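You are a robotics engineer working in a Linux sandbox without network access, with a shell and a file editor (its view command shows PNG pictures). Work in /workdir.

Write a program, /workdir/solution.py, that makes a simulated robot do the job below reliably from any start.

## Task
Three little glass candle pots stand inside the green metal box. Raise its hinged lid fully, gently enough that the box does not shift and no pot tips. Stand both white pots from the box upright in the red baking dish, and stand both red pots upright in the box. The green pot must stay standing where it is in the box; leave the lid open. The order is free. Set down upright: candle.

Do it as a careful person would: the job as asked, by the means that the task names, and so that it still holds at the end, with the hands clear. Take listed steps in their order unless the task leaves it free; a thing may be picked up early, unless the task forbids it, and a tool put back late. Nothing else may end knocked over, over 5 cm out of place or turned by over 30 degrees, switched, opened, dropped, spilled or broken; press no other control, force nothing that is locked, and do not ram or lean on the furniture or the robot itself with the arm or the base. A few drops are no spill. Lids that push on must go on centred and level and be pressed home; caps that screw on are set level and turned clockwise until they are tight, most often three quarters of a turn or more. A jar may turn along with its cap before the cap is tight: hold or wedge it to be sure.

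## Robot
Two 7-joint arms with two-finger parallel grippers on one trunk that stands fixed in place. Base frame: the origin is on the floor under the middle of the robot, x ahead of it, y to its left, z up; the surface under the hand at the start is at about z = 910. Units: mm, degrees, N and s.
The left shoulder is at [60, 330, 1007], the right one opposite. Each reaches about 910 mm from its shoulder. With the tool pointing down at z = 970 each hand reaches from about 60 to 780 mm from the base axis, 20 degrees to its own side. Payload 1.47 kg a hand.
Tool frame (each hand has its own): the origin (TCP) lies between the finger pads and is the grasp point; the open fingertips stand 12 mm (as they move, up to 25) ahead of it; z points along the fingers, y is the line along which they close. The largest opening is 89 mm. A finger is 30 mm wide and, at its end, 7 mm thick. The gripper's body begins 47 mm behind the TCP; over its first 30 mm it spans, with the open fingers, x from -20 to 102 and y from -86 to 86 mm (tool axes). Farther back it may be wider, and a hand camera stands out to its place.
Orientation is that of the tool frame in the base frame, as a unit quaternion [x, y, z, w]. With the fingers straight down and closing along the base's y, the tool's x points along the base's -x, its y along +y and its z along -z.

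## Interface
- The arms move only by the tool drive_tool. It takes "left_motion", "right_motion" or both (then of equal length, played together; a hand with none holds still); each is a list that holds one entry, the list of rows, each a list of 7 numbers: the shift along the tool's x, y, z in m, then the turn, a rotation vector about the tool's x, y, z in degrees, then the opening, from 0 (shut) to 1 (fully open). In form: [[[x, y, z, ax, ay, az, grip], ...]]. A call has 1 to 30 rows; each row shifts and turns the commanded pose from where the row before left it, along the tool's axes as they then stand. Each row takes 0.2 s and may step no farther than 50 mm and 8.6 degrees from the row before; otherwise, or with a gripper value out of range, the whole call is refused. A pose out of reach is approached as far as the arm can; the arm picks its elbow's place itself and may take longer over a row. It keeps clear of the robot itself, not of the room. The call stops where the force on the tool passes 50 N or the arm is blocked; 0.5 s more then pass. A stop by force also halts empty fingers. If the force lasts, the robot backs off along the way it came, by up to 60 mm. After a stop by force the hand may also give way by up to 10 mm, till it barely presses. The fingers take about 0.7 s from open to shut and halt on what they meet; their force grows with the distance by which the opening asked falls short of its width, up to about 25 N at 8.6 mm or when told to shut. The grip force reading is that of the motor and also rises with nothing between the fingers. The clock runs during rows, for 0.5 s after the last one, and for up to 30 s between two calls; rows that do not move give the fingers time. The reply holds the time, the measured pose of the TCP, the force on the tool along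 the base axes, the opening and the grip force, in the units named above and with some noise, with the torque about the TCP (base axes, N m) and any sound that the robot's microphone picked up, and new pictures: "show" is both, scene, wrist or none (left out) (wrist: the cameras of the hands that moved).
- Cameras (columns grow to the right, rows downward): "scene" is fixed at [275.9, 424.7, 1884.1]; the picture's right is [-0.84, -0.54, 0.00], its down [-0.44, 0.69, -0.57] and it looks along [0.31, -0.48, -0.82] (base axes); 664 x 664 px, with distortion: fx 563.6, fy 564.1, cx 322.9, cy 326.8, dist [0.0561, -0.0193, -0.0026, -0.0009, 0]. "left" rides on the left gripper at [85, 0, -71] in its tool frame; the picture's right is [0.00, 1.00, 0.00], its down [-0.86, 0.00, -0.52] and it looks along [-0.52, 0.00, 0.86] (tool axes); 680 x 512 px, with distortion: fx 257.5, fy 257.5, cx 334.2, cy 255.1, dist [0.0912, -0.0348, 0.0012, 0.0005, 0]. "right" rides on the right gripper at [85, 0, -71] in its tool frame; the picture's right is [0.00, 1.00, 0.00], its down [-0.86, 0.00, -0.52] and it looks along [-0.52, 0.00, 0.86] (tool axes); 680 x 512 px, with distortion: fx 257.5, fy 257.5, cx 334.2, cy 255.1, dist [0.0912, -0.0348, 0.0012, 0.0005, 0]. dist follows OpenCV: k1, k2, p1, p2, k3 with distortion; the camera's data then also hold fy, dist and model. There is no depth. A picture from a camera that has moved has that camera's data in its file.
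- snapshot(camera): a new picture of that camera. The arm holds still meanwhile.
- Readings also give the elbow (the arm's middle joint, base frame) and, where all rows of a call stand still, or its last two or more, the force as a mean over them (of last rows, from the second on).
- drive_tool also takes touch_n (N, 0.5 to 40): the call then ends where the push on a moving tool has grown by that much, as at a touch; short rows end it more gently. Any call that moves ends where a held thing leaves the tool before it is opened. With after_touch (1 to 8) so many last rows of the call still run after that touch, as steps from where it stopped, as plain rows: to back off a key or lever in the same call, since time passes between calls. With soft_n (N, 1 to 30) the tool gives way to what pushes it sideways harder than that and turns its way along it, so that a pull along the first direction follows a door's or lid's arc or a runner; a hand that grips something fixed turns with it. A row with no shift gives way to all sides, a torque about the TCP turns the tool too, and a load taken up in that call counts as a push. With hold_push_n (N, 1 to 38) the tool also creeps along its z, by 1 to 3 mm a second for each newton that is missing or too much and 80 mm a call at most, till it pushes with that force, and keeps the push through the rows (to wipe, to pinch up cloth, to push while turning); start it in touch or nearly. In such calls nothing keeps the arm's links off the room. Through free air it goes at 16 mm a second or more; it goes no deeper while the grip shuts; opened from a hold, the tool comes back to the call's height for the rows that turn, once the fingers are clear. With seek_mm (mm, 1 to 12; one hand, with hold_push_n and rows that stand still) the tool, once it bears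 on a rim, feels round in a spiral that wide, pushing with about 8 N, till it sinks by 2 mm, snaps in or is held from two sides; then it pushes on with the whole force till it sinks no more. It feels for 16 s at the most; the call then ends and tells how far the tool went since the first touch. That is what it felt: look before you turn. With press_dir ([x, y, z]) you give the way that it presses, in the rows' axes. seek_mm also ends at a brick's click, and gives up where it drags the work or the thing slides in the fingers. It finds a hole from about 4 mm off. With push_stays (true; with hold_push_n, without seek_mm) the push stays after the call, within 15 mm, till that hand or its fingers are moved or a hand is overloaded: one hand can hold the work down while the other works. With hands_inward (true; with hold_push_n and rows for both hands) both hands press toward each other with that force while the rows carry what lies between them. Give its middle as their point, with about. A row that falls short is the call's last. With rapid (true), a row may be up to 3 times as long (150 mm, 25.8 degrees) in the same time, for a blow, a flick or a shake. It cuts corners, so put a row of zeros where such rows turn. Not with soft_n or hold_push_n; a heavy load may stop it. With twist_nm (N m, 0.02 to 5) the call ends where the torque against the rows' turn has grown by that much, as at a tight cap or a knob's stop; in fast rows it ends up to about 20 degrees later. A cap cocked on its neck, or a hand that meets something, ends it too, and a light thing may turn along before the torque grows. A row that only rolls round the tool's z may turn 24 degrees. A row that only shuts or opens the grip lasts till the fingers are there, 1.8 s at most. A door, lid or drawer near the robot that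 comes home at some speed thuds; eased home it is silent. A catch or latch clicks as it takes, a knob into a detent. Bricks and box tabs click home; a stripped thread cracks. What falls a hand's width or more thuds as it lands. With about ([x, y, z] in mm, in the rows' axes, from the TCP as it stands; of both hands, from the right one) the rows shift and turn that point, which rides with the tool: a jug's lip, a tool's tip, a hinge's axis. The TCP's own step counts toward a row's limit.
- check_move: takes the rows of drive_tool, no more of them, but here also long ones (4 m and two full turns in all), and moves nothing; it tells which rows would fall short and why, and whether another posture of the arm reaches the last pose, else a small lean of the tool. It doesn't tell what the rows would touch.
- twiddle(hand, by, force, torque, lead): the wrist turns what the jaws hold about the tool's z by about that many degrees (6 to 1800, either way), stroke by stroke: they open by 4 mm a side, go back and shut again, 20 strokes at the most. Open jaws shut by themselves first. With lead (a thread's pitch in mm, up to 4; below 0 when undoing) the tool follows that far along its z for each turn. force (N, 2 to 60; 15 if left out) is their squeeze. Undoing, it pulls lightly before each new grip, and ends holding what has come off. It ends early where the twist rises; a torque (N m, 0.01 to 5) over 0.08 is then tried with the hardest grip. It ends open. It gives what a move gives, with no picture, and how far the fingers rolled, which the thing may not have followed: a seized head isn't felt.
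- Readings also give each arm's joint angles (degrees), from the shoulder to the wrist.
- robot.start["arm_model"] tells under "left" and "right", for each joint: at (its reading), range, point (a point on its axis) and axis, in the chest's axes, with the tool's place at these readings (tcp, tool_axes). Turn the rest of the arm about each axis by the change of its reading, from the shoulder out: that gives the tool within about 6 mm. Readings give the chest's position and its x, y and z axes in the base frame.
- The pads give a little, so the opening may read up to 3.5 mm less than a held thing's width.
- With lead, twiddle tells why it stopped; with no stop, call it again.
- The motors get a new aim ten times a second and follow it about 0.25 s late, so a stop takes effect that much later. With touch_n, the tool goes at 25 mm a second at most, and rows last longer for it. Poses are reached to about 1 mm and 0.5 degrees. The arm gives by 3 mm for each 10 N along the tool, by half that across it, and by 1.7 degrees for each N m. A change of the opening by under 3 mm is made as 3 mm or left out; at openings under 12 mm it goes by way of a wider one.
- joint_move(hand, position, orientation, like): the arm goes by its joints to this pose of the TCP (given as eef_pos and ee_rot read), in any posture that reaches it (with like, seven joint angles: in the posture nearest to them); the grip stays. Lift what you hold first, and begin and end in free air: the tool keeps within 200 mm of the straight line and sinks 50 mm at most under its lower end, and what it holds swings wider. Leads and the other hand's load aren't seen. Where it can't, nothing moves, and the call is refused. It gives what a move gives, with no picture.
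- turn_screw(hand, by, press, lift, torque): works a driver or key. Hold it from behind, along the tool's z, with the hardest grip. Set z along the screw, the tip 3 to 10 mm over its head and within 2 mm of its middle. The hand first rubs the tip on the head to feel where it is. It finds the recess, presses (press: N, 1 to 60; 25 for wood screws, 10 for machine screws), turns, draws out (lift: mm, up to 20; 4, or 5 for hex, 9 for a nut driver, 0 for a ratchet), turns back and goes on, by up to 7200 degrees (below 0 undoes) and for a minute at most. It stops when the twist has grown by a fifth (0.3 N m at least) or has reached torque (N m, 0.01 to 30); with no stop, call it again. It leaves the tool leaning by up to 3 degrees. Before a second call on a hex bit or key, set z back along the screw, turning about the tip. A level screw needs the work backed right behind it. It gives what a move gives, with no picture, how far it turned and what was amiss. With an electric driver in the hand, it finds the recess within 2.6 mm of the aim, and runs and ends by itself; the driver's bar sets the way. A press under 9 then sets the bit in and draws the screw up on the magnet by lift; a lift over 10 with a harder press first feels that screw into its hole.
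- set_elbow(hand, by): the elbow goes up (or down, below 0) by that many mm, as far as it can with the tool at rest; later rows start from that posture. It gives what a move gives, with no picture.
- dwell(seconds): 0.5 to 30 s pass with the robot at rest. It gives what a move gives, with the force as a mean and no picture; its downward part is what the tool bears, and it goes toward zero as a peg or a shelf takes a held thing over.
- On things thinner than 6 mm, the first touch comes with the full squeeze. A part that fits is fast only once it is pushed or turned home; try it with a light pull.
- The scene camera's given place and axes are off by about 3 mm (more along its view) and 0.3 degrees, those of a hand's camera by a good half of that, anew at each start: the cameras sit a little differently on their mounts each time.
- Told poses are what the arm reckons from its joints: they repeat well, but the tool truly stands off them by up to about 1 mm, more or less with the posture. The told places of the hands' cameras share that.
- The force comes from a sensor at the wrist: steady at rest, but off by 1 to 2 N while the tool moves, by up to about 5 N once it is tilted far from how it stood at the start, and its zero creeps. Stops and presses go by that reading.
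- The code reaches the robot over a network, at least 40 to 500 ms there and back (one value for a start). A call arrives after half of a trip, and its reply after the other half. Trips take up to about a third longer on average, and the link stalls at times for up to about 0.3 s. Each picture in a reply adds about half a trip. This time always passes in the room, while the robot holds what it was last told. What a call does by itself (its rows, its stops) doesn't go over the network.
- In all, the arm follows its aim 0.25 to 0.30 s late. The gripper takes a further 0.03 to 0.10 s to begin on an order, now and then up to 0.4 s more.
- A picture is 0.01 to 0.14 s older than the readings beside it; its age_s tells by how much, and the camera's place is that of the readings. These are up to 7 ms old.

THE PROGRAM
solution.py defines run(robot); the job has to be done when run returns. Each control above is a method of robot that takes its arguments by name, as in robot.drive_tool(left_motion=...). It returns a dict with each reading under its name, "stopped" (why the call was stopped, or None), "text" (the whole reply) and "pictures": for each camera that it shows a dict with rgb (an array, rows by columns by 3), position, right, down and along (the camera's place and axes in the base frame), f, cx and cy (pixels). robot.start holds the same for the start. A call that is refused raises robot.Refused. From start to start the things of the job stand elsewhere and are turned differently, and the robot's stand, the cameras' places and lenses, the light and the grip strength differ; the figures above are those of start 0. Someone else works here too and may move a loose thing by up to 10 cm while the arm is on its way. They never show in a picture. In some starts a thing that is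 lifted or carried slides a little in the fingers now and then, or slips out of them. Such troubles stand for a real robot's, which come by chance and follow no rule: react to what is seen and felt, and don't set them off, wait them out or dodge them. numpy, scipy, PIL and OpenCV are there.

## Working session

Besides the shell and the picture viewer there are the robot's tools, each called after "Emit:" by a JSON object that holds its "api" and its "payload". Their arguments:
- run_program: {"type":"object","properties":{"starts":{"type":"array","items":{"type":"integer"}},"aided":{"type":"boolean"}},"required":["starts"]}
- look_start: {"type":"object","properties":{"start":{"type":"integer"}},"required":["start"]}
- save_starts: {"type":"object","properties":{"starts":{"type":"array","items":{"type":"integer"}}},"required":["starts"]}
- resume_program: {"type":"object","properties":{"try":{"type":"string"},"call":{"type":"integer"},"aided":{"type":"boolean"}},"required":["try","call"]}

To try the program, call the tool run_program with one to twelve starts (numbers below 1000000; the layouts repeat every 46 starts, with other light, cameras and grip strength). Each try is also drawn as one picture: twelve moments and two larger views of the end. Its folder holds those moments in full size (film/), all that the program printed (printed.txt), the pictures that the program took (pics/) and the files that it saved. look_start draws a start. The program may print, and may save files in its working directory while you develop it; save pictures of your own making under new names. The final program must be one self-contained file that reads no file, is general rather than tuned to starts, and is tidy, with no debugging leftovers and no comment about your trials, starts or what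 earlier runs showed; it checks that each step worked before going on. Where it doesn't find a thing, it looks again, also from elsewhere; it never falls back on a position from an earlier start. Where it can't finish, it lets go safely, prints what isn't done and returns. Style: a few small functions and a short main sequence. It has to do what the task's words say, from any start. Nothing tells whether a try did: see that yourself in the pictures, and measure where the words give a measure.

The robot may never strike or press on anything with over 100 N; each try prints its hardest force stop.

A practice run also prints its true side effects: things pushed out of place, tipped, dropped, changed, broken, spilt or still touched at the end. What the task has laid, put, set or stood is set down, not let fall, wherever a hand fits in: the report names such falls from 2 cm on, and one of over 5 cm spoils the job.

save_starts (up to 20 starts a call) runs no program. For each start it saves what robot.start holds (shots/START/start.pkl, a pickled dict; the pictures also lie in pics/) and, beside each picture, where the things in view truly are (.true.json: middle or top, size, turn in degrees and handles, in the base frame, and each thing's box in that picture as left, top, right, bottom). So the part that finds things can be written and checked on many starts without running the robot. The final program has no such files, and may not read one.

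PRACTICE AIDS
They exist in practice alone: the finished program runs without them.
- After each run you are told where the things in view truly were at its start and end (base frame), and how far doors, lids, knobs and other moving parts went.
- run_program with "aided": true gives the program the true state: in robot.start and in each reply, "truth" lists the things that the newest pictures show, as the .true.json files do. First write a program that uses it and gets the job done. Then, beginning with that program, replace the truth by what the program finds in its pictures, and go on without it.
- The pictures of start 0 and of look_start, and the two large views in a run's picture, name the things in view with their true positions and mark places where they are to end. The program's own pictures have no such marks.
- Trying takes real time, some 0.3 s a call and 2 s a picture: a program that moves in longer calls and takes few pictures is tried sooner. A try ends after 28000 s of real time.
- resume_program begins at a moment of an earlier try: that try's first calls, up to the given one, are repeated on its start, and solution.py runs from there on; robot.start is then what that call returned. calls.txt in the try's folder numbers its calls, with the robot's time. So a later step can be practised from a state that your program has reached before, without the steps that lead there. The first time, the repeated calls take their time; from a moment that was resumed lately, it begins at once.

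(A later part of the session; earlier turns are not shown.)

```bash
cd /workdir; cat src/1_head.py src/2_arm.py
```

```text
"""Open the green cash box, move its two white pots to the red dish and the two red pots into it.

Every round surveys the counter afresh and takes the next step that is still due, so a step
that failed or a thing that was moved is met by the round after it.

Units are mm, degrees and N. A pose is [x, y, z, heading, tilt, roll, gap]: the fingers lean by
tilt from straight down toward heading, and with roll 0 the hand's camera is on the upper side.
"""
from dataclasses import dataclass, field, replace
from itertools import product

import cv2
import numpy as np
from scipy.optimize import least_squares
from scipy.spatial.transform import Rotation

X, Y, Z, HEADING, TILT, ROLL, GAP = range(7)
SIDE = {"left": 1, "right": -1}
UP = np.array([0.0, 0.0, 1.0])
COUNTER = 910.0
WIDE = 88.8                         # the hand's largest opening

POT_HEIGHT, POT_TOP, POT_FOOT, POT_WAX = 55.0, 25.0, 19.5, 22.5     # height and radii
GRIP_DEPTH = 15.0                   # of the TCP under a pot's rim
GRIP_OPEN, GRIP_SHUT = 62.0, 36.0
LIFT = 90.0

# The box's frame lies under its middle, x toward the hinge. A point of the lid is
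# (distance from the hinge toward the lip, height over the lid's lower edge).
BOX_HALF, BOX_FLOOR, BOX_RIM = (83.0, 123.0), 914.0, 963.0
HINGE_X, HINGE_Z, LID_OPEN = 86.0, 964.0, 105.0
LID_FRONT, LID_TOP, LIP = 169.0, 28.0, (176.5, 2.5)
DISH_HALF, DISH_FLOOR, DISH_RIM = (125.0, 85.0), 915.0, 968.0


class Setback(Exception):
    """A step did not go as planned; the next survey shows what is left of it."""


@dataclass(eq=False)
class Pot:
    colour: str
    foot: np.ndarray
    axis: np.ndarray = field(default_factory=UP.copy)

    @property
    def upright(self):
        return self.axis[2] > 0.97


@dataclass
class World:
    box: np.ndarray                 # x, y, yaw
    lid: float
    dish: np.ndarray                # x, y, yaw
    pots: list
    wall: float = 0.0               # up to this x the room is known to be free

    def without(self, *pots):
        return replace(self, pots=[pot for pot in self.pots if pot not in pots])

    def place_of(self, point):
        for name, frame, half in (("box", self.box, BOX_HALF), ("dish", self.dish, DISH_HALF)):
            if np.all(np.abs(to_frame(frame, point)[:2]) < half):
                return name
        return "counter"

    def floor_at(self, point):
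        return {"box": BOX_FLOOR, "dish": DISH_FLOOR, "counter": COUNTER}[self.place_of(point)]


# ---------------------------------------------------------------- geometry

def turn_about(axis, degrees):
    cross = np.cross(np.eye(3), axis)
    angle = np.radians(degrees)[..., None, None]
    return np.eye(3) + np.sin(angle) * cross + (1 - np.cos(angle)) * cross @ cross


def tool_axes(pose):
    return (turn_about(UP, pose[..., HEADING]) @ turn_about([0, 1, 0], 180 - pose[..., TILT])
            @ turn_about(UP, 180 + pose[..., ROLL]))


def to_frame(frame, points):
    return (points - np.array([frame[0], frame[1], 0])) @ turn_about(UP, frame[2])


def from_frame(frame, points):
    return np.asarray(points, float) @ turn_about(UP, frame[2]).T + [frame[0], frame[1], 0]


def lid_point(angle, out, up, side=0.0):
    """A point of the lid in the box's frame, with the lid raised by angle."""
    cos, sin = np.cos(np.radians(angle)), np.sin(np.radians(angle))
    return np.stack(np.broadcast_arrays(HINGE_X - out * cos + up * sin, side,
                                        HINGE_Z + out * sin + up * cos), -1)


def circle(radius, count):
    angle = np.arange(count) * 2 * np.pi / count
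    return radius * np.stack([np.cos(angle), np.sin(angle), 0 * angle], -1)


def moved(pose, shift=(0, 0, 0), gap=None):
    pose = np.array(pose, float)
    pose[..., :3] += shift
    if gap is not None:
        pose[..., GAP] = gap
    return pose


def in_steps(keys, step):
    """The poses from the first key on through the others, at most step mm (or step / 5 degrees) apart."""
    keys = np.stack(np.broadcast_arrays(*keys), -2)
    poses = []
    for i in range(keys.shape[-2] - 1):
        start, change = keys[..., i, :], keys[..., i + 1, :] - keys[..., i, :]
        length = max(np.linalg.norm(change[..., :3], axis=-1).max(), np.abs(change[..., GAP]).max(),
                     5 * np.abs(change[..., HEADING:GAP]).sum(-1).max())
        count = max(1, int(np.ceil(length / step)))
        poses += [start + change * (k + 1) / count for k in range(count)]
    return np.stack(poses, -2)


def finger_reach(gap):
    """How far the fingertips stand ahead of the TCP: they swing on 55 mm links."""
    return np.sqrt(55.0 ** 2 - (gap / 2 - 8.9) ** 2) - 30.0


# ---------------------------------------------------------------- the arms

class Arm:
    """One arm: its kinematics, the pose that it was last sent to and its latest readings."""

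    def __init__(self, robot, name, readings):
        self.robot, self.name, self.side, self.readings = robot, name, SIDE[name], readings
        model = robot.start["arm_model"][name]
        chest, axes = np.array(readings["chest position"]), np.array(readings["chest axes"])
        self.zero, self.range = np.array(model["at"]), np.array(model["range"])
        self.points, self.tcp = chest + model["point"] @ axes, chest + model["tcp"] @ axes
        self.axes, self.tool = model["axis"] @ axes, (model["tool_axes"] @ axes).T
        self.shoulder = self.points[1]
        self.post = np.array([440.0, 320.0 * self.side, 1230.0, -12.0 * self.side, 47.0, 0.0, WIDE])
        self.pose = self.aim = self.other = None
        self.lens_shift = np.zeros(3)

    def read(self, name):
        return np.array(self.readings[f"{self.name}_{name}"], float)

    @property
    def joints(self):
        return self.read("joint angles")

    def measured(self):
        return self.read("eef_pos"), Rotation.from_quat(self.read("ee_rot")).as_matrix()

    def bearing(self, point):
        return np.degrees(np.arctan2(point[Y] - self.shoulder[Y], point[X] - self.shoulder[X]))

    def forward(self, joints):
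        """The TCP, the tool's axes and each joint's point and axis, for arrays of joint angles."""
        turn, shift, points, axes = np.eye(3), np.zeros(3), [], []
        for i in range(7):
            point = turn @ self.points[i] + shift
            turn = turn @ turn_about(self.axes[i], joints[..., i] - self.zero[i])
            shift = point - turn @ self.points[i]
            points.append(point + 0 * shift)
            axes.append(turn @ self.axes[i])
        return turn @ self.tcp + shift, turn @ self.tool, np.stack(points, -2), np.stack(axes, -2)

    def follow(self, joints, poses):
        """The joint angles along paths, moving them as little as can be, and by how much each pose is missed."""
        joints = np.broadcast_to(joints, poses.shape[:-2] + (7,))
        wanted, trace = tool_axes(poses), []
        for i in range(poses.shape[-2]):
            for _ in range(3):
                tcp, tool, points, axes = self.forward(joints)
                error = np.concatenate([(poses[..., i, :3] - tcp) / 300,
                                        np.cross(tool, wanted[..., i, :, :], axis=-2).sum(-1) / 2], -1)
                rates = np.concatenate([np.cross(axes, tcp[..., None, :] - points) / 300, axes], -1)
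                square = np.swapaxes(rates, -1, -2) @ rates + 3e-4 * np.eye(6)
                change = (rates @ np.linalg.solve(square, error[..., None]))[..., 0]
                joints = joints + np.degrees(np.clip(change, -0.3, 0.3))
            trace.append(joints)
        trace = np.stack(trace, -2)
        return trace, np.linalg.norm(self.forward(trace)[0] - poses[..., :3], axis=-1)

    def links(self, joints):
        """Middles of balls of 55 mm radius that cover the arm from the elbow to the hand."""
        tcp, tool, points, axes = self.forward(joints)
        elbow, wrist, flange = points[..., 3, :], points[..., 5, :], points[..., 6, :]
        forearm = axes[..., 4, :] * self.side
        balls = [wrist + forearm * back for back in (0, 70, 140, 210, 280, 340)]
        balls += [flange - tool[..., 2] * back for back in (-10, 40, 90)]
        return np.stack(balls + [elbow], -2)

    def post_joints(self):
        upright = np.array([15.0, -30.0, 0.0, 110.0, 0.0, 60.0, 0.0])
        return self.follow(upright, np.tile(self.post, (12, 1)))[0][-1]

    def take_post(self):
        """Go by the joints, through free air, to where the hand waits and looks."""
        quaternion = Rotation.from_matrix(tool_axes(self.post)).as_quat()
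        reply = self.robot.joint_move(hand=self.name, position=self.post[:3].tolist(),
                                      orientation=quaternion.tolist(), like=self.post_joints().tolist())
        self.readings.update(reply)
        self.pose, self.aim = moved(self.post, gap=self.read("finger_gap")), self.measured()
        if np.linalg.norm(self.aim[0] - self.post[:3]) > 10:
            raise Setback(f"the {self.name} hand did not get to its post")
        self.drive(self.post, rest=2)

    def rows(self, poses):
        """The rows of drive_tool that take the hand through the poses."""
        rows = []
        for pose in poses:
            (place, axes), self.aim = self.aim, (pose[:3], tool_axes(pose))
            turn = Rotation.from_matrix(axes.T @ self.aim[1]).as_rotvec(degrees=True)
            rows.append(np.r_[(pose[:3] - place) @ axes / 1000, turn, min(1, pose[GAP] / WIDE)].tolist())
        return {f"{self.name}_motion": [rows]}

    def settle(self, poses, stopped):
        """Note where a call along the poses has left the hand. Tells why it ended early, or None."""
        place, axes = self.measured()
        give = 6 + 0.8 * np.linalg.norm(self.read("ft_force"))
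        if not stopped and np.linalg.norm(place - self.aim[0]) < give:
            self.pose = poses[-1]
            return None
        passed = np.vstack([self.pose, poses])
        off = np.linalg.norm(passed[:, :3] - place, axis=1) + 200 * np.linalg.norm(tool_axes(passed) - axes, axis=(1, 2))
        self.pose, self.aim = np.r_[place, passed[off.argmin(), 3:]], (place, axes)
        return stopped or "fell short"

    def drive(self, *keys, step=40.0, rest=0, **options):
        """Move through the key poses and stand still for rest rows. Tells why it stopped early, or None."""
        poses = in_steps([self.pose, *keys] + [keys[-1]] * rest, step)
        for part in np.array_split(poses, -(-len(poses) // 30)):
            self.readings.update(self.robot.drive_tool(**self.rows(part), **options))
            stopped = self.settle(part, self.readings["stopped"])
            if stopped:
                return stopped
        return None

    def move(self, *keys, **options):
        stopped = self.drive(*keys, **options)
        if stopped:
            raise Setback(f"the {self.name} hand's move ended early: {stopped}")


    def home_in(self, *keys, **options):
        """Move through free air, then make good what the readings show to be missing."""
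        self.move(*keys, rest=2, **options)
        self.aim = self.measured()
        self.move(self.pose, rest=2)


def move_both(arms, ends, rows=2):
    """Move both hands at once by a short way, then stand still to feel the forces."""
    paths = [np.vstack([np.linspace(arm.pose, end, rows + 1)[1:], end, end]) for arm, end in zip(arms, ends)]
    readings = arms[0].readings
    readings.update(arms[0].robot.drive_tool(**arms[0].rows(paths[0]), **arms[1].rows(paths[1])))
    if any([arm.settle(path, readings["stopped"]) for arm, path in zip(arms, paths)]):
        raise Setback(f"a move of both hands ended early: {readings['stopped']}")
```

```bash
cd /workdir; cat src/3_plan.py src/4_vision.py src/6_steps.py
```

```text
# ---------------------------------------------------------------- clearance and routes

def hand_points(gap):
    """Points on the hand in the tool's frame for arrays of openings, and the room that each needs."""
    half, tip = gap / 2, finger_reach(gap)
    knee = 86 - 0.36 * (WIDE - gap)
    finger = [(half + out, tip - back) for out, back in
              ((0, 0), (7, 0), (0, 13), (13, 12), (0, 26), (13, 24), (0, 38), (14, 34), (21, 44))]
    finger += [((half + 21 + knee) / 2, (tip - 94) / 2), (knee, -52), (knee - 5, -75)]
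    points = [(x, s * y, z) for y, z in finger for x in (-15, 0, 15) for s in (-1, 1)]
    room = [2.0] * len(points)
    body = list(product((-25, 25), (-50, -25, 0, 25, 50), (-47,)))
    body += product((-32, 32), (-52, -26, 0, 26, 52), (-68, -100, -130))
    body += product((-58,), (-28, 0, 28), (-80, -100, -120))
    body += [(x, y, z) for x, z in ((97, -66), (110, -88), (76, -77), (55, -100), (-45, -80)) for y in (-14, 14)]
    points += body
    room += [8.0] * len(body)
    return np.stack([np.stack(np.broadcast_arrays(*point, gap)[:3], -1) for point in points], -2), np.array(room)


def off_block(offset, half, corner=0.0):
    """Signed distance from a block, or from a rectangle, with rounded corners."""
    over = np.abs(offset) - half + corner
    return np.linalg.norm(np.maximum(over, 0), axis=-1) + np.minimum(over.max(-1), 0) - corner


def off_tray(local, half, corner, rim, taper):
    height = local[..., 2] - rim
    across = off_block(local[..., :2], half, corner) + 1.5 - taper * np.minimum(height, 0)
    return np.hypot(across, np.maximum(height, 0)) - 1.5


def off_lid(local, angle):
    offset = local - lid_point(angle, 0, 0)
    along, normal = lid_point(angle, 1, 0) - lid_point(angle, 0, 0), lid_point(angle, 0, 1) - lid_point(angle, 0, 0)
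    inside = np.stack([offset @ along - 88, offset[..., 1], offset @ normal - 14], -1)
    return np.minimum(off_block(inside, (89, 124, 14)), off_block(inside - (0, 0, 22), (5, 55, 8)))


def off_pot(points, pot):
    offset = points - pot.foot
    height = offset @ pot.axis
    radius = np.linalg.norm(offset - height[..., None] * pot.axis, axis=-1)
    return off_block(np.stack([radius, height - 30], -1), (POT_TOP, 30))


def off_things(world, points):
    """Distance from the things on the counter and from the back wall, with its sill and blinds."""
    local = to_frame(world.dish, points)
    ear = np.abs(local - (0, 0, DISH_RIM - 3)) - (DISH_HALF[0] + 12, 0, 0)
    distances = [off_tray(local, DISH_HALF, 30, DISH_RIM, 0.2), off_block(ear, (13, 35, 3))]
    for proud, height in ((0, COUNTER), (20, 1128), (52, 1165)):
        distances.append(np.hypot(np.maximum(world.wall - proud - points[..., X], 0),
                                  np.maximum(height - points[..., Z], 0)))
    if world.lid is not None:
        local = to_frame(world.box, points)
        distances += [off_tray(local, BOX_HALF, 8, BOX_RIM, 0.13), off_lid(local, world.lid)]
    return np.min(distances + [off_pot(points, pot) for pot in world.pots], 0)


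def rate(arm, world, joints, poses, load=None):
    """Costs of paths (inf if they touch something or overtax the arm) and the joint angles at their ends.

    load holds points on a carried pot, from the TCP in the tool's axes."""
    trace, miss = arm.follow(joints, poses)
    axes = np.swapaxes(tool_axes(poses), -1, -2)
    local, needs = hand_points(poses[..., GAP])
    hand, links = local @ axes + poses[..., None, :3], arm.links(trace)
    room = np.minimum((np.minimum(off_things(world, hand), hand[..., 2] - COUNTER - 4) - needs).min(-1),
                      np.minimum(off_things(world, links), links[..., 2] - COUNTER).min(-1) - 70)
    if load is not None:
        room = np.minimum(room, off_things(world, load @ axes + poses[..., None, :3]).min(-1) - 3)
    rival = np.vstack([arm.other.links(arm.other.joints), arm.other.read("eef_pos")])
    own = np.concatenate([links, poses[..., None, :3]], -2)
    room = np.minimum(room, np.linalg.norm(own[..., None, :] - rival, axis=-1).min((-1, -2)) - 170).min(-1)

    slack = np.minimum(trace - arm.range[:, 0], arm.range[:, 1] - trace).min((-1, -2))
    bend, wrist = trace[..., 3].min(-1), np.abs(trace[..., 5]).min(-1)
    swing = np.abs(np.diff(trace, axis=-2, prepend=trace[..., :1, :])).max((-1, -2))
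    fine = (room > 0) & (miss.max(-1) < 1) & (slack > 12) & (bend > 33) & (swing < 22)
    cost = (np.maximum(14 - room, 0) ** 2 / 20 + np.maximum(55 - bend, 0) / 8 + np.maximum(25 - wrist, 0) / 10
            + np.maximum(40 - slack, 0) / 10)
    return np.where(fine, cost, np.inf), trace[..., -1, :]


def route(arm, world, joints, start, end, load=None):
    """Key poses of the best free way from start to end and the joint angles there, or None."""
    ways = []
    for nearer, level in product((np.inf, min(start[X], end[X]), world.box[0] - 50, world.box[0] - 170),
                                 (0, 1090, 1160)):
        bends = np.array([start, end])
        bends[:, X], bends[:, Z] = np.minimum(bends[:, X], nearer), np.maximum(bends[:, Z], level)
        ways.append([start, *bends, end])
    ways = np.array(ways)
    cost, ends = rate(arm, world, joints, in_steps(np.swapaxes(ways, 0, 1), 25), load)
    cost = cost + np.linalg.norm(np.diff(ways[..., :3], axis=1), axis=-1).sum(1) / 100
    best = cost.argmin()
    return (list(ways[best, 1:]), ends[best]) if np.isfinite(cost[best]) else None


def travel(arm, world, end, load=None):
    way = route(arm, world, arm.joints, arm.pose, end, load)
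    if way is None:
        raise Setback(f"no free way for the {arm.name} hand")
    arm.move(*way[0], step=40 if load is None else 22)


def rate_from_post(arm, world, keys, step, load=None):
    """Costs of paths that the arm would begin in the posture it gets on coming from its post."""
    joints = arm.follow(arm.post_joints(), in_steps([arm.post, keys[0]], 70))[0][..., -1, :]
    return rate(arm, world, joints, in_steps([keys[0], *keys], step), load)[0]


# ---------------------------------------------------------------- planning a pot's move

def descents(arm, foot, tilt):
    """Ways to come down on a standing pot, each as three poses: hovering, just over the grip, at the grip."""
    place = foot + (POT_HEIGHT - GRIP_DEPTH) * UP
    grips = np.array([[*place, arm.bearing(foot) + turn, tilt, 0, GRIP_OPEN] for turn in range(-90, 91, 10)])
    return np.vstack([np.stack([moved(grips, (-short, 0, LIFT)), moved(grips, 25 * UP), grips], 1)
                      for short in (0, 45)])


def pot_points(tilt):
    """Points on an upright pot in a hand that leans by tilt, in the tool's frame."""
    points = np.vstack([circle(POT_TOP, 12) + GRIP_DEPTH * UP, circle(23, 12) - 12 * UP,
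                        circle(POT_FOOT, 12) + (GRIP_DEPTH - POT_HEIGHT) * UP])
    return points @ tool_axes(np.array([0, 0, 0, 0, tilt, 0, 0.0]))


def rank_descents(arm, world, spots, tilt, load=None):
    """(cost, descent) for any of the spots, which are given as (cost, foot), best first."""
    ways = np.vstack([descents(arm, foot, tilt) for _, foot in spots])
    cost = np.repeat([cost for cost, _ in spots], len(ways) // len(spots))
    cost = cost + [abs(grip[HEADING] - arm.bearing(grip)) / 45 + (grip[X] - over[X]) / 60 for over, _, grip in ways]
    cost = cost + rate_from_post(arm, world, list(np.swapaxes(ways, 0, 1)), 20, load)
    return [(cost[i], ways[i]) for i in np.argsort(cost) if np.isfinite(cost[i])]


def free_spots(world, place):
    """(cost, foot) of the spots in the box, in the dish or on the counter where a pot can stand."""
    if place == "box":
        frame, spots = world.box, [(abs(x) / 25, (x, y, BOX_FLOOR)) for x in (0, -25) for y in (-74, 0, 74)]
    elif place == "dish":
        frame, spots = world.dish, [(0, (x, 0, DISH_FLOOR)) for x in (-45, 45)]
        spots += [(2, (x, y, DISH_FLOOR)) for x, y in ((0, 0), (-65, -15), (-65, 15), (65, -15), (65, 15))]
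    else:
        frame, spots = world.box, [(y / 200, (x, y, COUNTER)) for x in (-60, -15, 30) for y in (190, 225, 260)]
    spots = [(cost, from_frame(frame, foot)) for cost, foot in spots]
    apart = 110 if place == "counter" else 62
    return [(cost, foot) for cost, foot in spots if world.place_of(foot) == place
            and all(np.linalg.norm((pot.foot - foot)[:2]) > apart for pot in world.pots)]


def plan_carry(arms, world, pot, place):
    """(cost, arm, descent) of the best way to take up a standing pot for a place, or None."""
    rest = world.without(pot)
    spots, plans = free_spots(rest, place), []
    for arm in sorted(arms, key=lambda arm: -arm.side * (pot.foot + spots[0][1])[Y]) if spots else ():
        options = []
        for tilt in (22, 30, 14, 38, 46, 54):
            if options and min(option[0] for option in options) < 3.5:
                break
            takes = rank_descents(arm, rest, [(0, pot.foot)], tilt)
            puts = rank_descents(arm, rest, spots, tilt, pot_points(tilt)) if takes else []
            options += [(take[0] + put[0] + abs(tilt - 22) / 16, take[1], put[1])
                        for take, put in product(takes[:2], puts[:3])]
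        for cost, take, put in sorted(options, key=lambda option: option[0])[:10]:
            way = route(arm, world, arm.post_joints(), arm.post, take[0])
            if way and route(arm, rest, way[1], take[0], put[0], pot_points(take[0, TILT])):
                plans.append((cost, arm, take))
                break
        if plans and plans[0][0] < 6:
            break
    return min(plans, key=lambda plan: plan[0], default=None)


# ---------------------------------------------------------------- planning the lid's raising

def fork_pose(box, arm, edge, pitch, heading, depth, gap):
    """The pose with one finger over the other and a point of the box on the lower one, depth from its tip."""
    pose = np.array([0, 0, 0, box[2] + heading, 90 - pitch, 90 * arm.side, gap])
    pose[:3] = from_frame(box, edge) - tool_axes(pose) @ [0, arm.side * gap / 2, finger_reach(gap) - depth]
    return pose


def lid_path(box, arm, side, first_pitch, last_pitch, last_heading, last_angle):
    """Key poses to get a finger under the lip, to lift it a little, to swing the lid up, and to draw back.

    The lip keeps its place on the finger while the lid is heavy, as rubbing would drag the box. Then the
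    fingers close loosely round the lid's edge, so that the upper one holds it back when it tips over."""
    def at(angle, point, depth, gap):
        late = np.clip((angle - 45) / 45, 0, 1)
        pitch = np.interp(angle, (0, 40, 90), (first_pitch, 42, last_pitch))
        return fork_pose(box, arm, lid_point(angle, *point, side), pitch, late * last_heading, depth, gap)

    depth = (LIP[0] - LID_FRONT - 1) / np.cos(np.radians(first_pitch))
    under = moved(at(0, LIP, depth, 80), -5 * UP)
    before = moved(under, -25 * tool_axes(under)[:, 2])
    swing = [at(angle, LIP, depth, 80) for angle in range(0, 43, 6)]
    swing += [at(angle, *key) for angle, *key in (
        (48, (172, 1), 12, 80), (54, (166, 0), 16, 76), (60, (166, 0), 22, 60), (66, (166, 0), 27, 44),
        (72, (166, 0), 29, 34), (78, (165, 0), 28, 34), (84, (163, 0), 26, 34), (90, (161, 0), 24, 36),
        (95, (159, 0), 22, 38), (100, (157, 0), 20, 40)) if angle <= last_angle]
    loose = moved(swing[-1], gap=70)
    return [moved(before, 70 * UP), before, under], swing[:3], swing[3:], [loose, moved(loose, -70 * tool_axes(loose)[:, 2])]


def plan_lid(arms, world):
    """(cost, arm, settings of lid_path) for the best way to raise the lid, or None."""
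    options = []
    for arm, last_angle in product(arms, (100, 95, 90)):
        if any(option[1] is arm for option in options):
            continue
        settings = [(side, first, last, turn * arm.bearing(world.box), last_angle) for side, first, last, turn in
                    product((-27, 27), (35, 42, 50), (34, 40, 46, 52), (0, 0.6))]
        keys = np.array([sum(lid_path(world.box, arm, *setting), []) for setting in settings])
        cost = rate_from_post(arm, replace(world, lid=None), list(np.swapaxes(keys, 0, 1)), 25)
        cost += [(first - 35) / 8 + (52 - last) / 6 + abs(heading) / 6 + (100 - last_angle)
                 for _, first, last, heading, _ in settings]
        if np.isfinite(cost.min()):
            options.append((cost.min(), arm, settings[cost.argmin()]))
    return min(options, key=lambda option: option[0], default=None)


def blocks_lid(world, pot):
    return off_lid(to_frame(world.box, pot.foot + circle(POT_TOP, 12) + POT_HEIGHT * UP), LID_OPEN).min() < 20


# ---------------------------------------------------------------- pictures

class View:
    """A picture with its camera, and maps of how red, green and pale it is."""

    def __init__(self, picture, shift=(0, 0, 0)):
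        self.axes = np.array([picture["right"], picture["down"], picture["along"]], float)
        self.eye = np.array(picture["position"], float) + np.asarray(shift) @ self.axes
        self.focal = np.array([picture["f"], picture.get("fy", picture["f"])])
        self.middle = np.array([picture["cx"], picture["cy"]])
        self.dist = np.array(picture.get("dist", np.zeros(5)), float)
        self.rgb = cv2.GaussianBlur(np.asarray(picture["rgb"], np.float32), (0, 0), 0.6)
        self.size = np.array(self.rgb.shape[1::-1])
        self.pale = self.rgb.min(-1)

    def project(self, points):
        local = (points - self.eye) @ self.axes.T
        x, y = np.moveaxis(local[..., :2] / np.maximum(local[..., 2:], 1), -1, 0)
        k1, k2, p1, p2, k3 = self.dist
        r = np.minimum(x * x + y * y, 3)
        gain = 1 + r * (k1 + r * (k2 + r * k3))
        return self.middle + self.focal * np.stack([x * gain + 2 * p1 * x * y + p2 * (r + 2 * x * x),
                                                    y * gain + 2 * p2 * x * y + p1 * (r + 2 * y * y)], -1)

    def sample(self, image, pixels):
        """The image's values at the pixels, nan outside it."""
        pixels = pixels.reshape(pixels.shape[0], -1, 2).astype(np.float32)
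        return cv2.remap(image, pixels, None, cv2.INTER_LINEAR, borderValue=np.nan)


def find_wall(views):
    """The back wall's x, from the counter's front edge, where the dark floor ends."""
    x = np.arange(200.0, 700.0, 2.0)
    strips = []
    for view in views:
        grid = np.stack(np.broadcast_arrays(x[:, None], view.eye[Y] + np.arange(-350, 350, 5), COUNTER), -1)
        strips.append(np.nan_to_num(view.sample(view.pale, view.project(grid))))
    level = np.percentile(np.hstack(strips), 70, axis=1)
    return x[np.cumsum(level - 0.6 * np.median(level[x > 500])).argmin()] + 590


# ---------------------------------------------------------------- the steps

def go_home(arm, world):
    """Back to the post, and into the posture that the plans start from."""
    if not np.allclose(arm.pose, arm.post):
        travel(arm, world, arm.post)
        if np.abs(arm.joints - arm.post_joints()).max() > 15:
            arm.take_post()


def raise_lid(arm, world, settings):
    """Lift the lid by its lip with one finger and ease it over to its stop."""
    travel(arm, world, np.array([world.box[0] - 60, world.box[1], 1090, 0, 31, 0, WIDE]))
    world = look_at_box(arm, world)
    approach, lift, swing, leave = lid_path(world.box, arm, *settings)
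    travel(arm, world, approach[0])
    arm.move(approach[1], step=20, rest=3)
    check_box(arm, world)
    unloaded = arm.read("ft_force")[2]
    try:
        arm.move(approach[2], step=4, touch_n=2.5)
        arm.move(*lift, step=3, rest=3)
        if arm.read("ft_force")[2] > unloaded - 0.6:
            raise Setback("the lid did not come up with the finger")
    except Setback:
        arm.move(moved(arm.pose, (0, 0, min(0, approach[2][Z] - arm.pose[Z]))), approach[1], step=4)
        raise
    arm.move(*swing, step=6, rest=2)
    arm.move(leave[0], step=4, rest=4)
    arm.move(leave[1], step=15)


def holds_pot(arm):
    return arm.pose[GAP] < 40 < arm.read("finger_gap") < 54


def take_up(arm, world, pot, descent):
    travel(arm, world, descent[0])
    arm.move(descent[0], rest=2)
    seen = look_at_pot(arm, world, pot)
    if seen is None or np.linalg.norm(seen.foot - pot.foot) > 12:
        raise Setback(f"the {pot.colour} pot is not where it was")
    over, near, grip = moved(descent, seen.foot - pot.foot)
    arm.move(over, near, grip, step=6, touch_n=6)
    arm.move(moved(grip, gap=GRIP_SHUT), step=6, rest=3)
    if not holds_pot(arm):
        raise Setback(f"the fingers missed the {pot.colour} pot")
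    arm.move(moved(near, gap=GRIP_SHUT), moved(over, gap=GRIP_SHUT), step=10, rest=2)


def set_down(arm, world, place):
    """Carry the held pot over a free spot, lower it until it stands, and let go."""
    tilt = arm.pose[TILT]
    load = pot_points(tilt)
    for _ in range(3):
        puts = rank_descents(arm, world, free_spots(world, place), tilt, load)
        ways = (moved(way, gap=GRIP_SHUT) for _, way in puts[:10])
        way = next((way for way in ways if route(arm, world, arm.joints, arm.pose, way[0], load)), None)
        if way is None:
            raise Setback(f"no free spot for the pot in the {place}")
        travel(arm, world, way[0], load)
        arm.move(way[0], rest=2)
        world, shift = look_at_place(arm, world, place, way[2])
        if np.linalg.norm(shift) < 10:
            break
    over, near, stand = moved(way, shift)
    if not holds_pot(arm):
        raise Setback("the pot slipped out of the fingers")
    arm.move(over, near, step=10, rest=2)
    touched = arm.drive(moved(stand, -6 * UP), step=2, touch_n=3)
    arm.move(moved(arm.pose, gap=GRIP_OPEN), step=6, rest=2)
    arm.move(moved(near, gap=GRIP_OPEN), moved(over, gap=GRIP_OPEN), step=12)


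def carry(arm, world, pot, descent, place):
    take_up(arm, world, pot, descent)
    set_down(arm, world.without(pot), place)


GOAL = {"white": "dish", "red": "box"}


def due(world):
    return [pot for pot in world.pots
            if pot.colour in GOAL and not (pot.upright and world.place_of(pot.foot) == GOAL[pot.colour])]


def next_step(arms, world):
    """The function and the arguments of the step to take now."""
    pots = sorted(due(world), key=lambda pot: (pot.colour != "white", -pot.foot[X]))
    if world.lid < LID_OPEN:
        lid = plan_lid(arms, world)
        for pot in pots:
            direct = plan_carry(arms, replace(world, lid=LID_OPEN), pot, "box")
            in_front = (lid is None or lid[0] > 6) and pot.foot[X] < world.box[0] and abs(pot.foot[Y] - world.box[1]) < 110
            if in_front or blocks_lid(world, pot) or direct is None:
                aside = plan_carry(arms, world, pot, "counter")
                if aside:
                    return carry, (aside[1], world, pot, aside[2], "counter")
        if lid is None:
            raise Setback("no way to raise the lid")
        return raise_lid, (lid[1], world, lid[2])
    for pot in pots:
        for place in (GOAL[pot.colour], "counter"):
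            plan = plan_carry(arms, world, pot, place)
            if plan:
                return carry, (plan[1], world, pot, plan[2], place)
    raise Setback("no way to move the pots that are left")


def run(robot):
    readings = dict(robot.start)
    arms = [Arm(robot, name, readings) for name in SIDE]
    arms[0].other, arms[1].other = arms[1], arms[0]
    for arm in arms:
        arm.take_post()
    for _ in range(12):
        world = survey(arms)
        if world.lid == LID_OPEN and not due(world):
            return
        step, arguments = next_step(arms, world)
        try:
            step(*arguments)
        except Setback as setback:
            print(setback)
            arm = arguments[0]
            arm.drive(moved(arm.pose, gap=max(arm.pose[GAP], GRIP_OPEN)), rest=2)
            arm.drive(moved(arm.pose, (0, 0, max(0, 1050 - arm.pose[Z]))), step=10)
        after = replace(world, lid=LID_OPEN) if step is raise_lid else world.without(arguments[2])
        go_home(arguments[0], after)
```

```bash
cd /workdir; for f in dev/aid_hook.py dev/log_hook.py dev/looks.py dev/exp_base.py dev/e9.py dev/offline.py dev/t2.py dev/cam.py dev/mont.py lay.py; do echo "### $f"; cat $f; done; ls runs/009_start2; ls shots/2 shots/2/pics
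```

```text
### dev/aid_hook.py


# ======== true state in place of perception
def _snap(arm, cam=None):
    r = arm.robot.snapshot(camera=cam or arm.name)
    return r['truth'], View(r['pictures'][cam or arm.name])
def _pots(T, views, world):
    out=[]
    for t in T:
        if t['name']!='votive candle': continue
        foot=np.array([*t['centre'][:2], t['foot_top_z'][0]],float)
        if any(np.linalg.norm(foot-p.foot)<10 for p in out): continue
        if t['tilt']>10: print('TILTED',t)
        col=None
        if world.place_of(foot)=='box' and abs(foot[1]-world.box[1])<20: col='green'
        else:
            v=[view.rgb[tuple(np.clip(view.project(foot+circle(23.8,24)+54*UP).round().astype(int),0,view.size-1).T[::-1])] for view in views]
            red=max(np.mean((c[:,0]-c[:,1])/(c[:,0]+c[:,1]+1)) for c in v)
            col='white' if world.place_of(foot)=='dish' else 'red' if red>0.12 else 'white'
        out.append(Pot(col,foot))
    return out
def _frames(T, world):
    for t in T:
        if t['name']=='cash box lid':
            yaw=np.degrees(np.arctan2(-t['axis'][0],t['axis'][1]))
            world.box=np.r_[(np.array(t['pivot'])-turn_about(UP,yaw)@[86,0,0])[:2],yaw]; world.lid=105. if t['now']>100 else 0.
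        if t['name']=='dish': world.dish=np.array([*t['top'][:2],t['yaw']])
    return world
def survey(arms):
    looks=[_snap(a) for a in arms]; T=sum([l[0] for l in looks],[]); views=[l[1] for l in looks]
    w=_frames(T,World(None,0,None,[],find_wall(views)))
    w.pots=[p for p in _pots(T,views,w) if w.lid or w.place_of(p.foot)!='box']
    return w
def look_at_box(arm, world):
    arm.move(arm.pose,rest=2)
    return _frames(_snap(arm)[0],replace(world))
def check_box(arm, world):
    _snap(arm)
def look_at_pot(arm, world, pot):
    T,v=_snap(arm)
    return min(_pots(T,[v],world),key=lambda p:np.linalg.norm(p.foot-pot.foot),default=None)
def look_at_place(arm, world, place, pose):
    T,v=_snap(arm); new=_frames(T,replace(world))
    print('HELD',[(np.array(t['centre'])-arm.read('eef_pos'),t['tilt']) for t in T if t['name']=='votive candle' and t['centre'][2]>970])
    a,b=(world.dish,new.dish) if place=='dish' else (world.box,new.box)
    return new, from_frame(b,to_frame(a,pose[:3]))-pose[:3]
### dev/log_hook.py


# ======== development logging
import pickle as _pk, re as _re, time as _time
np.set_printoptions(precision=1, suppress=True, linewidth=200)
class _Logged:
    def __init__(s, robot):
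        s._r = robot; s.start = robot.start; s.Refused = robot.Refused; s.n = 0; s.truth = robot.start.get('truth'); s.last = dict(robot.start); s.k=0
    def __getattr__(s, name):
        f = getattr(s._r, name)
        def call(**kw):
            import sys
            r = f(**kw); s.k+=1
            s.last.update(r); s.truth = r.get('truth', s.truth)
            fr = sys._getframe(1); names=[]
            while fr and fr.f_code.co_name not in ('run',): names.append(fr.f_code.co_name); fr=fr.f_back
            tag='/'.join(n for n in names[::-1] if n not in ('drive','move','<listcomp>','<genexpr>'))
            if name in ('drive_tool','joint_move'):
                h = kw.get('hand') or ('left' if 'left_motion' in kw else 'right')
                extra = {k: v for k, v in r.items() if not _re.match(r'(left|right)(_| joints allow)|chest|truth|pictures|text|time|stopped', k)}
                lid = [(t['now'], t['pivot'][:2]) for t in (s.truth or []) if t['name']=='cash box lid'] if 'lid' in tag else ''
                print(f"#{s.k} {r['time']:.0f}s {tag} {h[0]} {np.array(r[h+'_eef_pos'])} F{r[h+'_ft_force']} g{r[h+'_finger_gap']}/{r[h+'_gripper_force']:.0f} q{np.array(r[h+'_joint angles']).round().astype(int)}", r['stopped'] or '', extra or '', lid)
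            for c, p in (r.get('pictures') or {}).items():
                s.n += 1
                _pk.dump(dict(cam=c, pic={k:v for k,v in p.items() if k!='rgb'}, png=cv2.imencode('.png',p['rgb'])[1], truth=r.get('truth'), tag=tag, call=s.k,
                              readings={k: v for k, v in s.last.items() if k not in ('pictures','truth','text','arm_model')}), open(f'look{s.n:03d}.pkl', 'wb'))
            return r
        return call
_run = run
_next = next_step
def next_step(arms, world):
    t=_time.process_time()
    print('WORLD box', world.box, 'lid', world.lid, 'dish', world.dish, 'wall', world.wall, [(p.colour, p.foot.round(1).tolist(), '' if p.upright else p.axis.round(2)) for p in world.pots])
    step, a = _next(arms, world)
    print('STEP', step.__name__, a[0].name, [(x.colour, x.foot) if isinstance(x, Pot) else x[2] if isinstance(x,np.ndarray) else x for x in a[2:]], f'{_time.process_time()-t:.1f}s')
    return step, a
def run(robot):
    _run(_Logged(robot))
    print('END')
### dev/looks.py
import pickle,cv2,glob,numpy as np
from PIL import Image
def load_look(f):
    d=pickle.load(open(f,'rb')); d['pic']['rgb']=cv2.imdecode(d['png'],cv2.IMREAD_UNCHANGED); d['file']=f; return d
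def save(img,f): Image.fromarray(np.clip(img,0,255).astype(np.uint8)).save(f)
def rect(view,x0,x1,y0,y1,z,res):
    x=np.arange(x1,x0,-res); y=np.arange(y1,y0,-res)
    g=np.stack(np.broadcast_arrays(x[:,None],y,z),-1).astype(float)
    return cv2.remap(view.rgb,view.project(g).astype(np.float32),None,cv2.INTER_LINEAR)
### dev/exp_base.py

np.set_printoptions(precision=1, suppress=True, linewidth=200)
def setup(robot):
    readings = dict(robot.start)
    arms = [Arm(robot, name, readings) for name in SIDE]
    arms[0].other, arms[1].other = arms[1], arms[0]
    for arm in arms: arm.take_post()
    return arms
def lid_of(arm):
    return [t for t in arm.readings['truth'] if t['name']=='cash box lid'][0]
def box_of(arm):
    t=lid_of(arm); yaw=np.degrees(np.arctan2(-t['axis'][0],t['axis'][1]))
    return np.r_[(np.array(t['pivot'])-turn_about(UP,yaw)@[86,0,0])[:2],yaw]
def snap(arm, cam=None):
    r=arm.robot.snapshot(camera=cam or arm.name); arm.readings['truth']=r['truth']; return r
def show(arm, box, tag=''):
    p,R=arm.measured(); g=arm.read('finger_gap')
    tip=to_frame(box,p+R@[0,arm.side*g/2,finger_reach(g)])
    t=lid_of(arm)
    extra=[l for l in arm.readings['text'].split('\n') if 'sound' in l.lower() or 'hear' in l.lower()]
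    print(f"{tag} t{arm.readings['time']:.0f} tip a={HINGE_X-tip[0]:.1f} y={tip[1]:.1f} z={tip[2]:.1f} F{arm.read('ft_force')} M{arm.read('moment').round(2).tolist()} g{g} lid {t['now']} piv {t['pivot']} ax {t['axis']} h {t['handles']}", extra or '')
### dev/e9.py
def run(robot):
    arms=setup(robot); snap(arms[0]); box=box_of(arms[0]); arm=arms[0] if box[1]>-30 else arms[1]
    def at(a,z,pitch=30,side=27*arm.side,gap=WIDE): return fork_pose(box,arm,np.array([HINGE_X-a,side,z]),pitch,0,0,gap)
    def tip():
        p,R=arm.measured(); g=WIDE; t=to_frame(box,p+R@[0,arm.side*g/2,finger_reach(g)]); return np.array([HINGE_X-t[0],t[2]])
    arm.move(at(200,1080),step=25); snap(arm); out=[]
    for top in (971,975,980,986,994,1004):
        box=box_of(arm)
        arm.home_in(at(195,arm.pose[Z]-44),at(195,965),at(176,955),step=20); F0=arm.read('ft_force')
        for a in np.arange(171,160,-1.0):
            arm.move(at(a,955),rest=2)
            if (arm.read('ft_force')-F0)[0]<-1.2: break
        wall=tip()[0]
        arm.home_in(at(wall+3,950),at(wall+3.4,928),step=10); t0=tip()
        end=at(wall+3.4-(top-928)*0.075,top); poses=np.array([end]*3)
        arm.readings.update(robot.drive_tool(**arm.rows(poses),rapid=True)); arm.settle(poses,arm.readings['stopped'])
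        t=lid_of(arm); out.append(f"[{top} w{wall:.1f} {t0[0]-wall:.1f} lid {t['now']} F{(arm.read('ft_force')-F0)[2]:.1f} d{(box_of(arm)-box)[0]:.0f}]")
        if t['now']>1.5: break
        if (arm.read('ft_force')-F0)[2]<-1: arm.move(at(wall+2,955),step=4)
    print(arm.name,' '.join(out))
### dev/offline.py
import sys,json,pickle,time,glob,numpy as np
ns={}
def build(parts=None):
    src=''.join(open(f).read() for f in (parts or sorted(glob.glob('/workdir/src/*.py'))))
    import types; m=types.ModuleType('sol'); sys.modules['sol']=m; exec(compile(src,'sol','exec'),m.__dict__); return m
class FakeRobot:
    def __init__(s,n): s.start=pickle.load(open(f'/workdir/shots/{n}/start.pkl','rb'))
def truth(n):
    th={}
    for c in ['scene','left','right']:
        for t in json.load(open(f'/workdir/shots/{n}/pics/000_{c}.true.json'))['things']:
            th[(t['name'],tuple(t.get('centre',t.get('top'))))]=t
    return list(th.values())
def world_of(S,n):
    T=truth(n); lid=[t for t in T if t['name']=='cash box lid'][0]; d=[t for t in T if t['name']=='dish'][0]
    pots=[S.Pot('red',np.array([*t['centre'][:2],910.])) for t in T if t['name']=='votive candle']
    w=S.World(np.array([lid['pivot'][0]-86,lid['pivot'][1],0.]),0.,np.array([*d['top'][:2],d['yaw']]),pots)
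    w.wall=WALLS[n]
    return w
def arms_of(S,n):
    r=FakeRobot(n); rd=dict(r.start); arms=[S.Arm(r,h,rd) for h in ('left','right')]
    arms[0].other,arms[1].other=arms[1],arms[0]
    for a in arms:
        rd[a.name+'_joint angles']=a.post_joints(); rd[a.name+'_eef_pos']=a.post[:3]; a.pose=a.post.copy()
    return arms

import os
WALLS=json.load(open('/workdir/dev/walls.json')) if os.path.exists('/workdir/dev/walls.json') else None
### dev/t2.py
import sys; sys.path.insert(0,'dev')
from offline import *
from dataclasses import replace
S=build(); np.set_printoptions(precision=0,suppress=True,linewidth=200)
def f(p): return 'NONE' if p is None else f'{p[1].name[0]} c{p[0]:.1f} '+(f'h{p[2][3]:.0f} t{p[2][4]:.0f}' if isinstance(p[2],np.ndarray) else str(np.round(p[2])))
for n in map(int,sys.argv[1:]):
    t0=time.time(); w=world_of(S,n); arms=arms_of(S,n)
    if n==0: print([a.post_joints() for a in arms])
    o=f'{n} lid: {f(S.plan_lid(arms,w))} |'
    ins=[S.Pot(c,S.from_frame(w.box,[0,y,914])) for c,y in (('white',-75),('green',0),('white',75))]
    wo=replace(w,lid=105.,pots=w.pots+ins)
    for p in (ins[0],ins[2]): o+=f' W {f(S.plan_carry(arms,wo,p,"dish"))}'
    wo=replace(w,lid=105.,pots=w.pots+ins[1:2])
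    for p in w.pots:
        pl=S.plan_carry(arms,wo,p,"box"); o+=f' | R{p.foot[:2]} {f(pl)} {"BLOCKS" if S.blocks_lid(w,p) else ""}'
        if pl is None or pl[0]>10: o+=f' stage {f(S.plan_carry(arms,w,p,"counter"))}'
    print(o,f'{time.time()-t0:.0f}s',flush=True)
### dev/cam.py
import json, numpy as np, cv2
from PIL import Image
def load(path):
    p=json.load(open(path.replace('.png','.json'))); p={k:(np.array(v,float) if isinstance(v,list) else v) for k,v in p.items()}
    p['rgb']=np.array(Image.open(path).convert('RGB')); return p
def axes(p): return np.array([p['right'],p['down'],p['along']])
def project(p,P):
    c=(np.asarray(P,float)-p['position'])@axes(p).T
    x=c[...,0]/c[...,2]; y=c[...,1]/c[...,2]; k1,k2,p1,p2,k3=p['dist']; r=x*x+y*y
    g=1+k1*r+k2*r*r+k3*r**3
    return np.stack([p['f']*(x*g+2*p1*x*y+p2*(r+2*x*x))+p['cx'],p['fy']*(y*g+p1*(r+2*y*y)+2*p2*x*y)+p['cy']],-1)
def ray(p,uv):
    K=np.array([[p['f'],0,p['cx']],[0,p['fy'],p['cy']],[0,0,1]])
    n=cv2.undistortPointsIter(np.array(uv,float).reshape(-1,1,2),K,np.array(p['dist'],float),None,None,(3,50,1e-9)).reshape(-1,2)
    return np.c_[n,np.ones(len(n))]@axes(p)
def onplane(p,uv,ax,val):
    d=ray(p,uv); return p['position']+d*((val-p['position'][ax])/d[:,ax])[:,None]
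def tri(obs):
    A=np.zeros((3,3));b=np.zeros(3)
    for p,uv in obs:
        d=ray(p,uv)[0]; d/=np.linalg.norm(d); M=np.eye(3)-np.outer(d,d); A+=M;b+=M@p['position']
    return np.linalg.solve(A,b)
def rectify(p,org,ex,ey,w,h,res):
    u,v=np.meshgrid(np.arange(int(w/res))*res,np.arange(int(h/res))*res)
    P=np.array(org,float)+u[...,None]*np.array(ex,float)+v[...,None]*np.array(ey,float)
    uv=project(p,P).astype(np.float32)
    return cv2.remap(p['rgb'],uv[...,0],uv[...,1],cv2.INTER_CUBIC)
### dev/mont.py
import sys
from PIL import Image
def mont(files,out,cols=2,scale=1.0,crop=None):
    ims=[Image.open(f).convert('RGB') for f in files]
    if crop: ims=[i.crop(crop) for i in ims]
    ims=[i.resize((int(i.width*scale),int(i.height*scale)),Image.LANCZOS) for i in ims]
    w=max(i.width for i in ims);h=max(i.height for i in ims)
    M=Image.new('RGB',(w*cols,h*((len(ims)+cols-1)//cols)))
    for k,i in enumerate(ims): M.paste(i,((k%cols)*w,(k//cols)*h))
    M.save(out)
if __name__=='__main__':
    mont(sys.argv[4:],sys.argv[1],int(sys.argv[2]),float(sys.argv[3]))
### lay.py
import json,pickle,glob,numpy as np
for s in range(40):
    st=pickle.load(open(f'shots/{s}/start.pkl','rb'))
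    th={}
    for c in ['scene','left','right']:
        for t in json.load(open(f'shots/{s}/pics/000_{c}.true.json'))['things']:
            th[(t['name'],tuple(t.get('centre',t.get('top'))))]=t
    o=f'{s:2d} '
    for (n,c),t in sorted(th.items()):
        if n=='cash box lid': o+=f"lid {[int(v) for v in c]} yaw {np.degrees(np.arctan2(-t['axis'][0],t['axis'][1])):.0f} {t['shut_open']} "
        elif n=='baking dish': o+=f"dish {[int(v) for v in c]} {t['yaw']:.0f} "
        elif n=='dish': pass
        else: o+=f"{n[:3]} {[int(v) for v in c]} "
    print(o, 'cam',st['pictures']['scene']['position'].round())
calls.txt
film
film.png
look001.pkl
look002.pkl
look003.pkl
look004.pkl
look005.pkl
look006.pkl
look007.pkl
look008.pkl
look009.pkl
look010.pkl
look011.pkl
look012.pkl
look013.pkl
look014.pkl
pics
printed.txt
solution.py
shots/2:
pics
start.pkl

shots/2/pics:
000_left.json
000_left.png
000_left.true.json
000_right.json
000_right.png
000_right.true.json
000_scene.json
000_scene.png
000_scene.true.json
```

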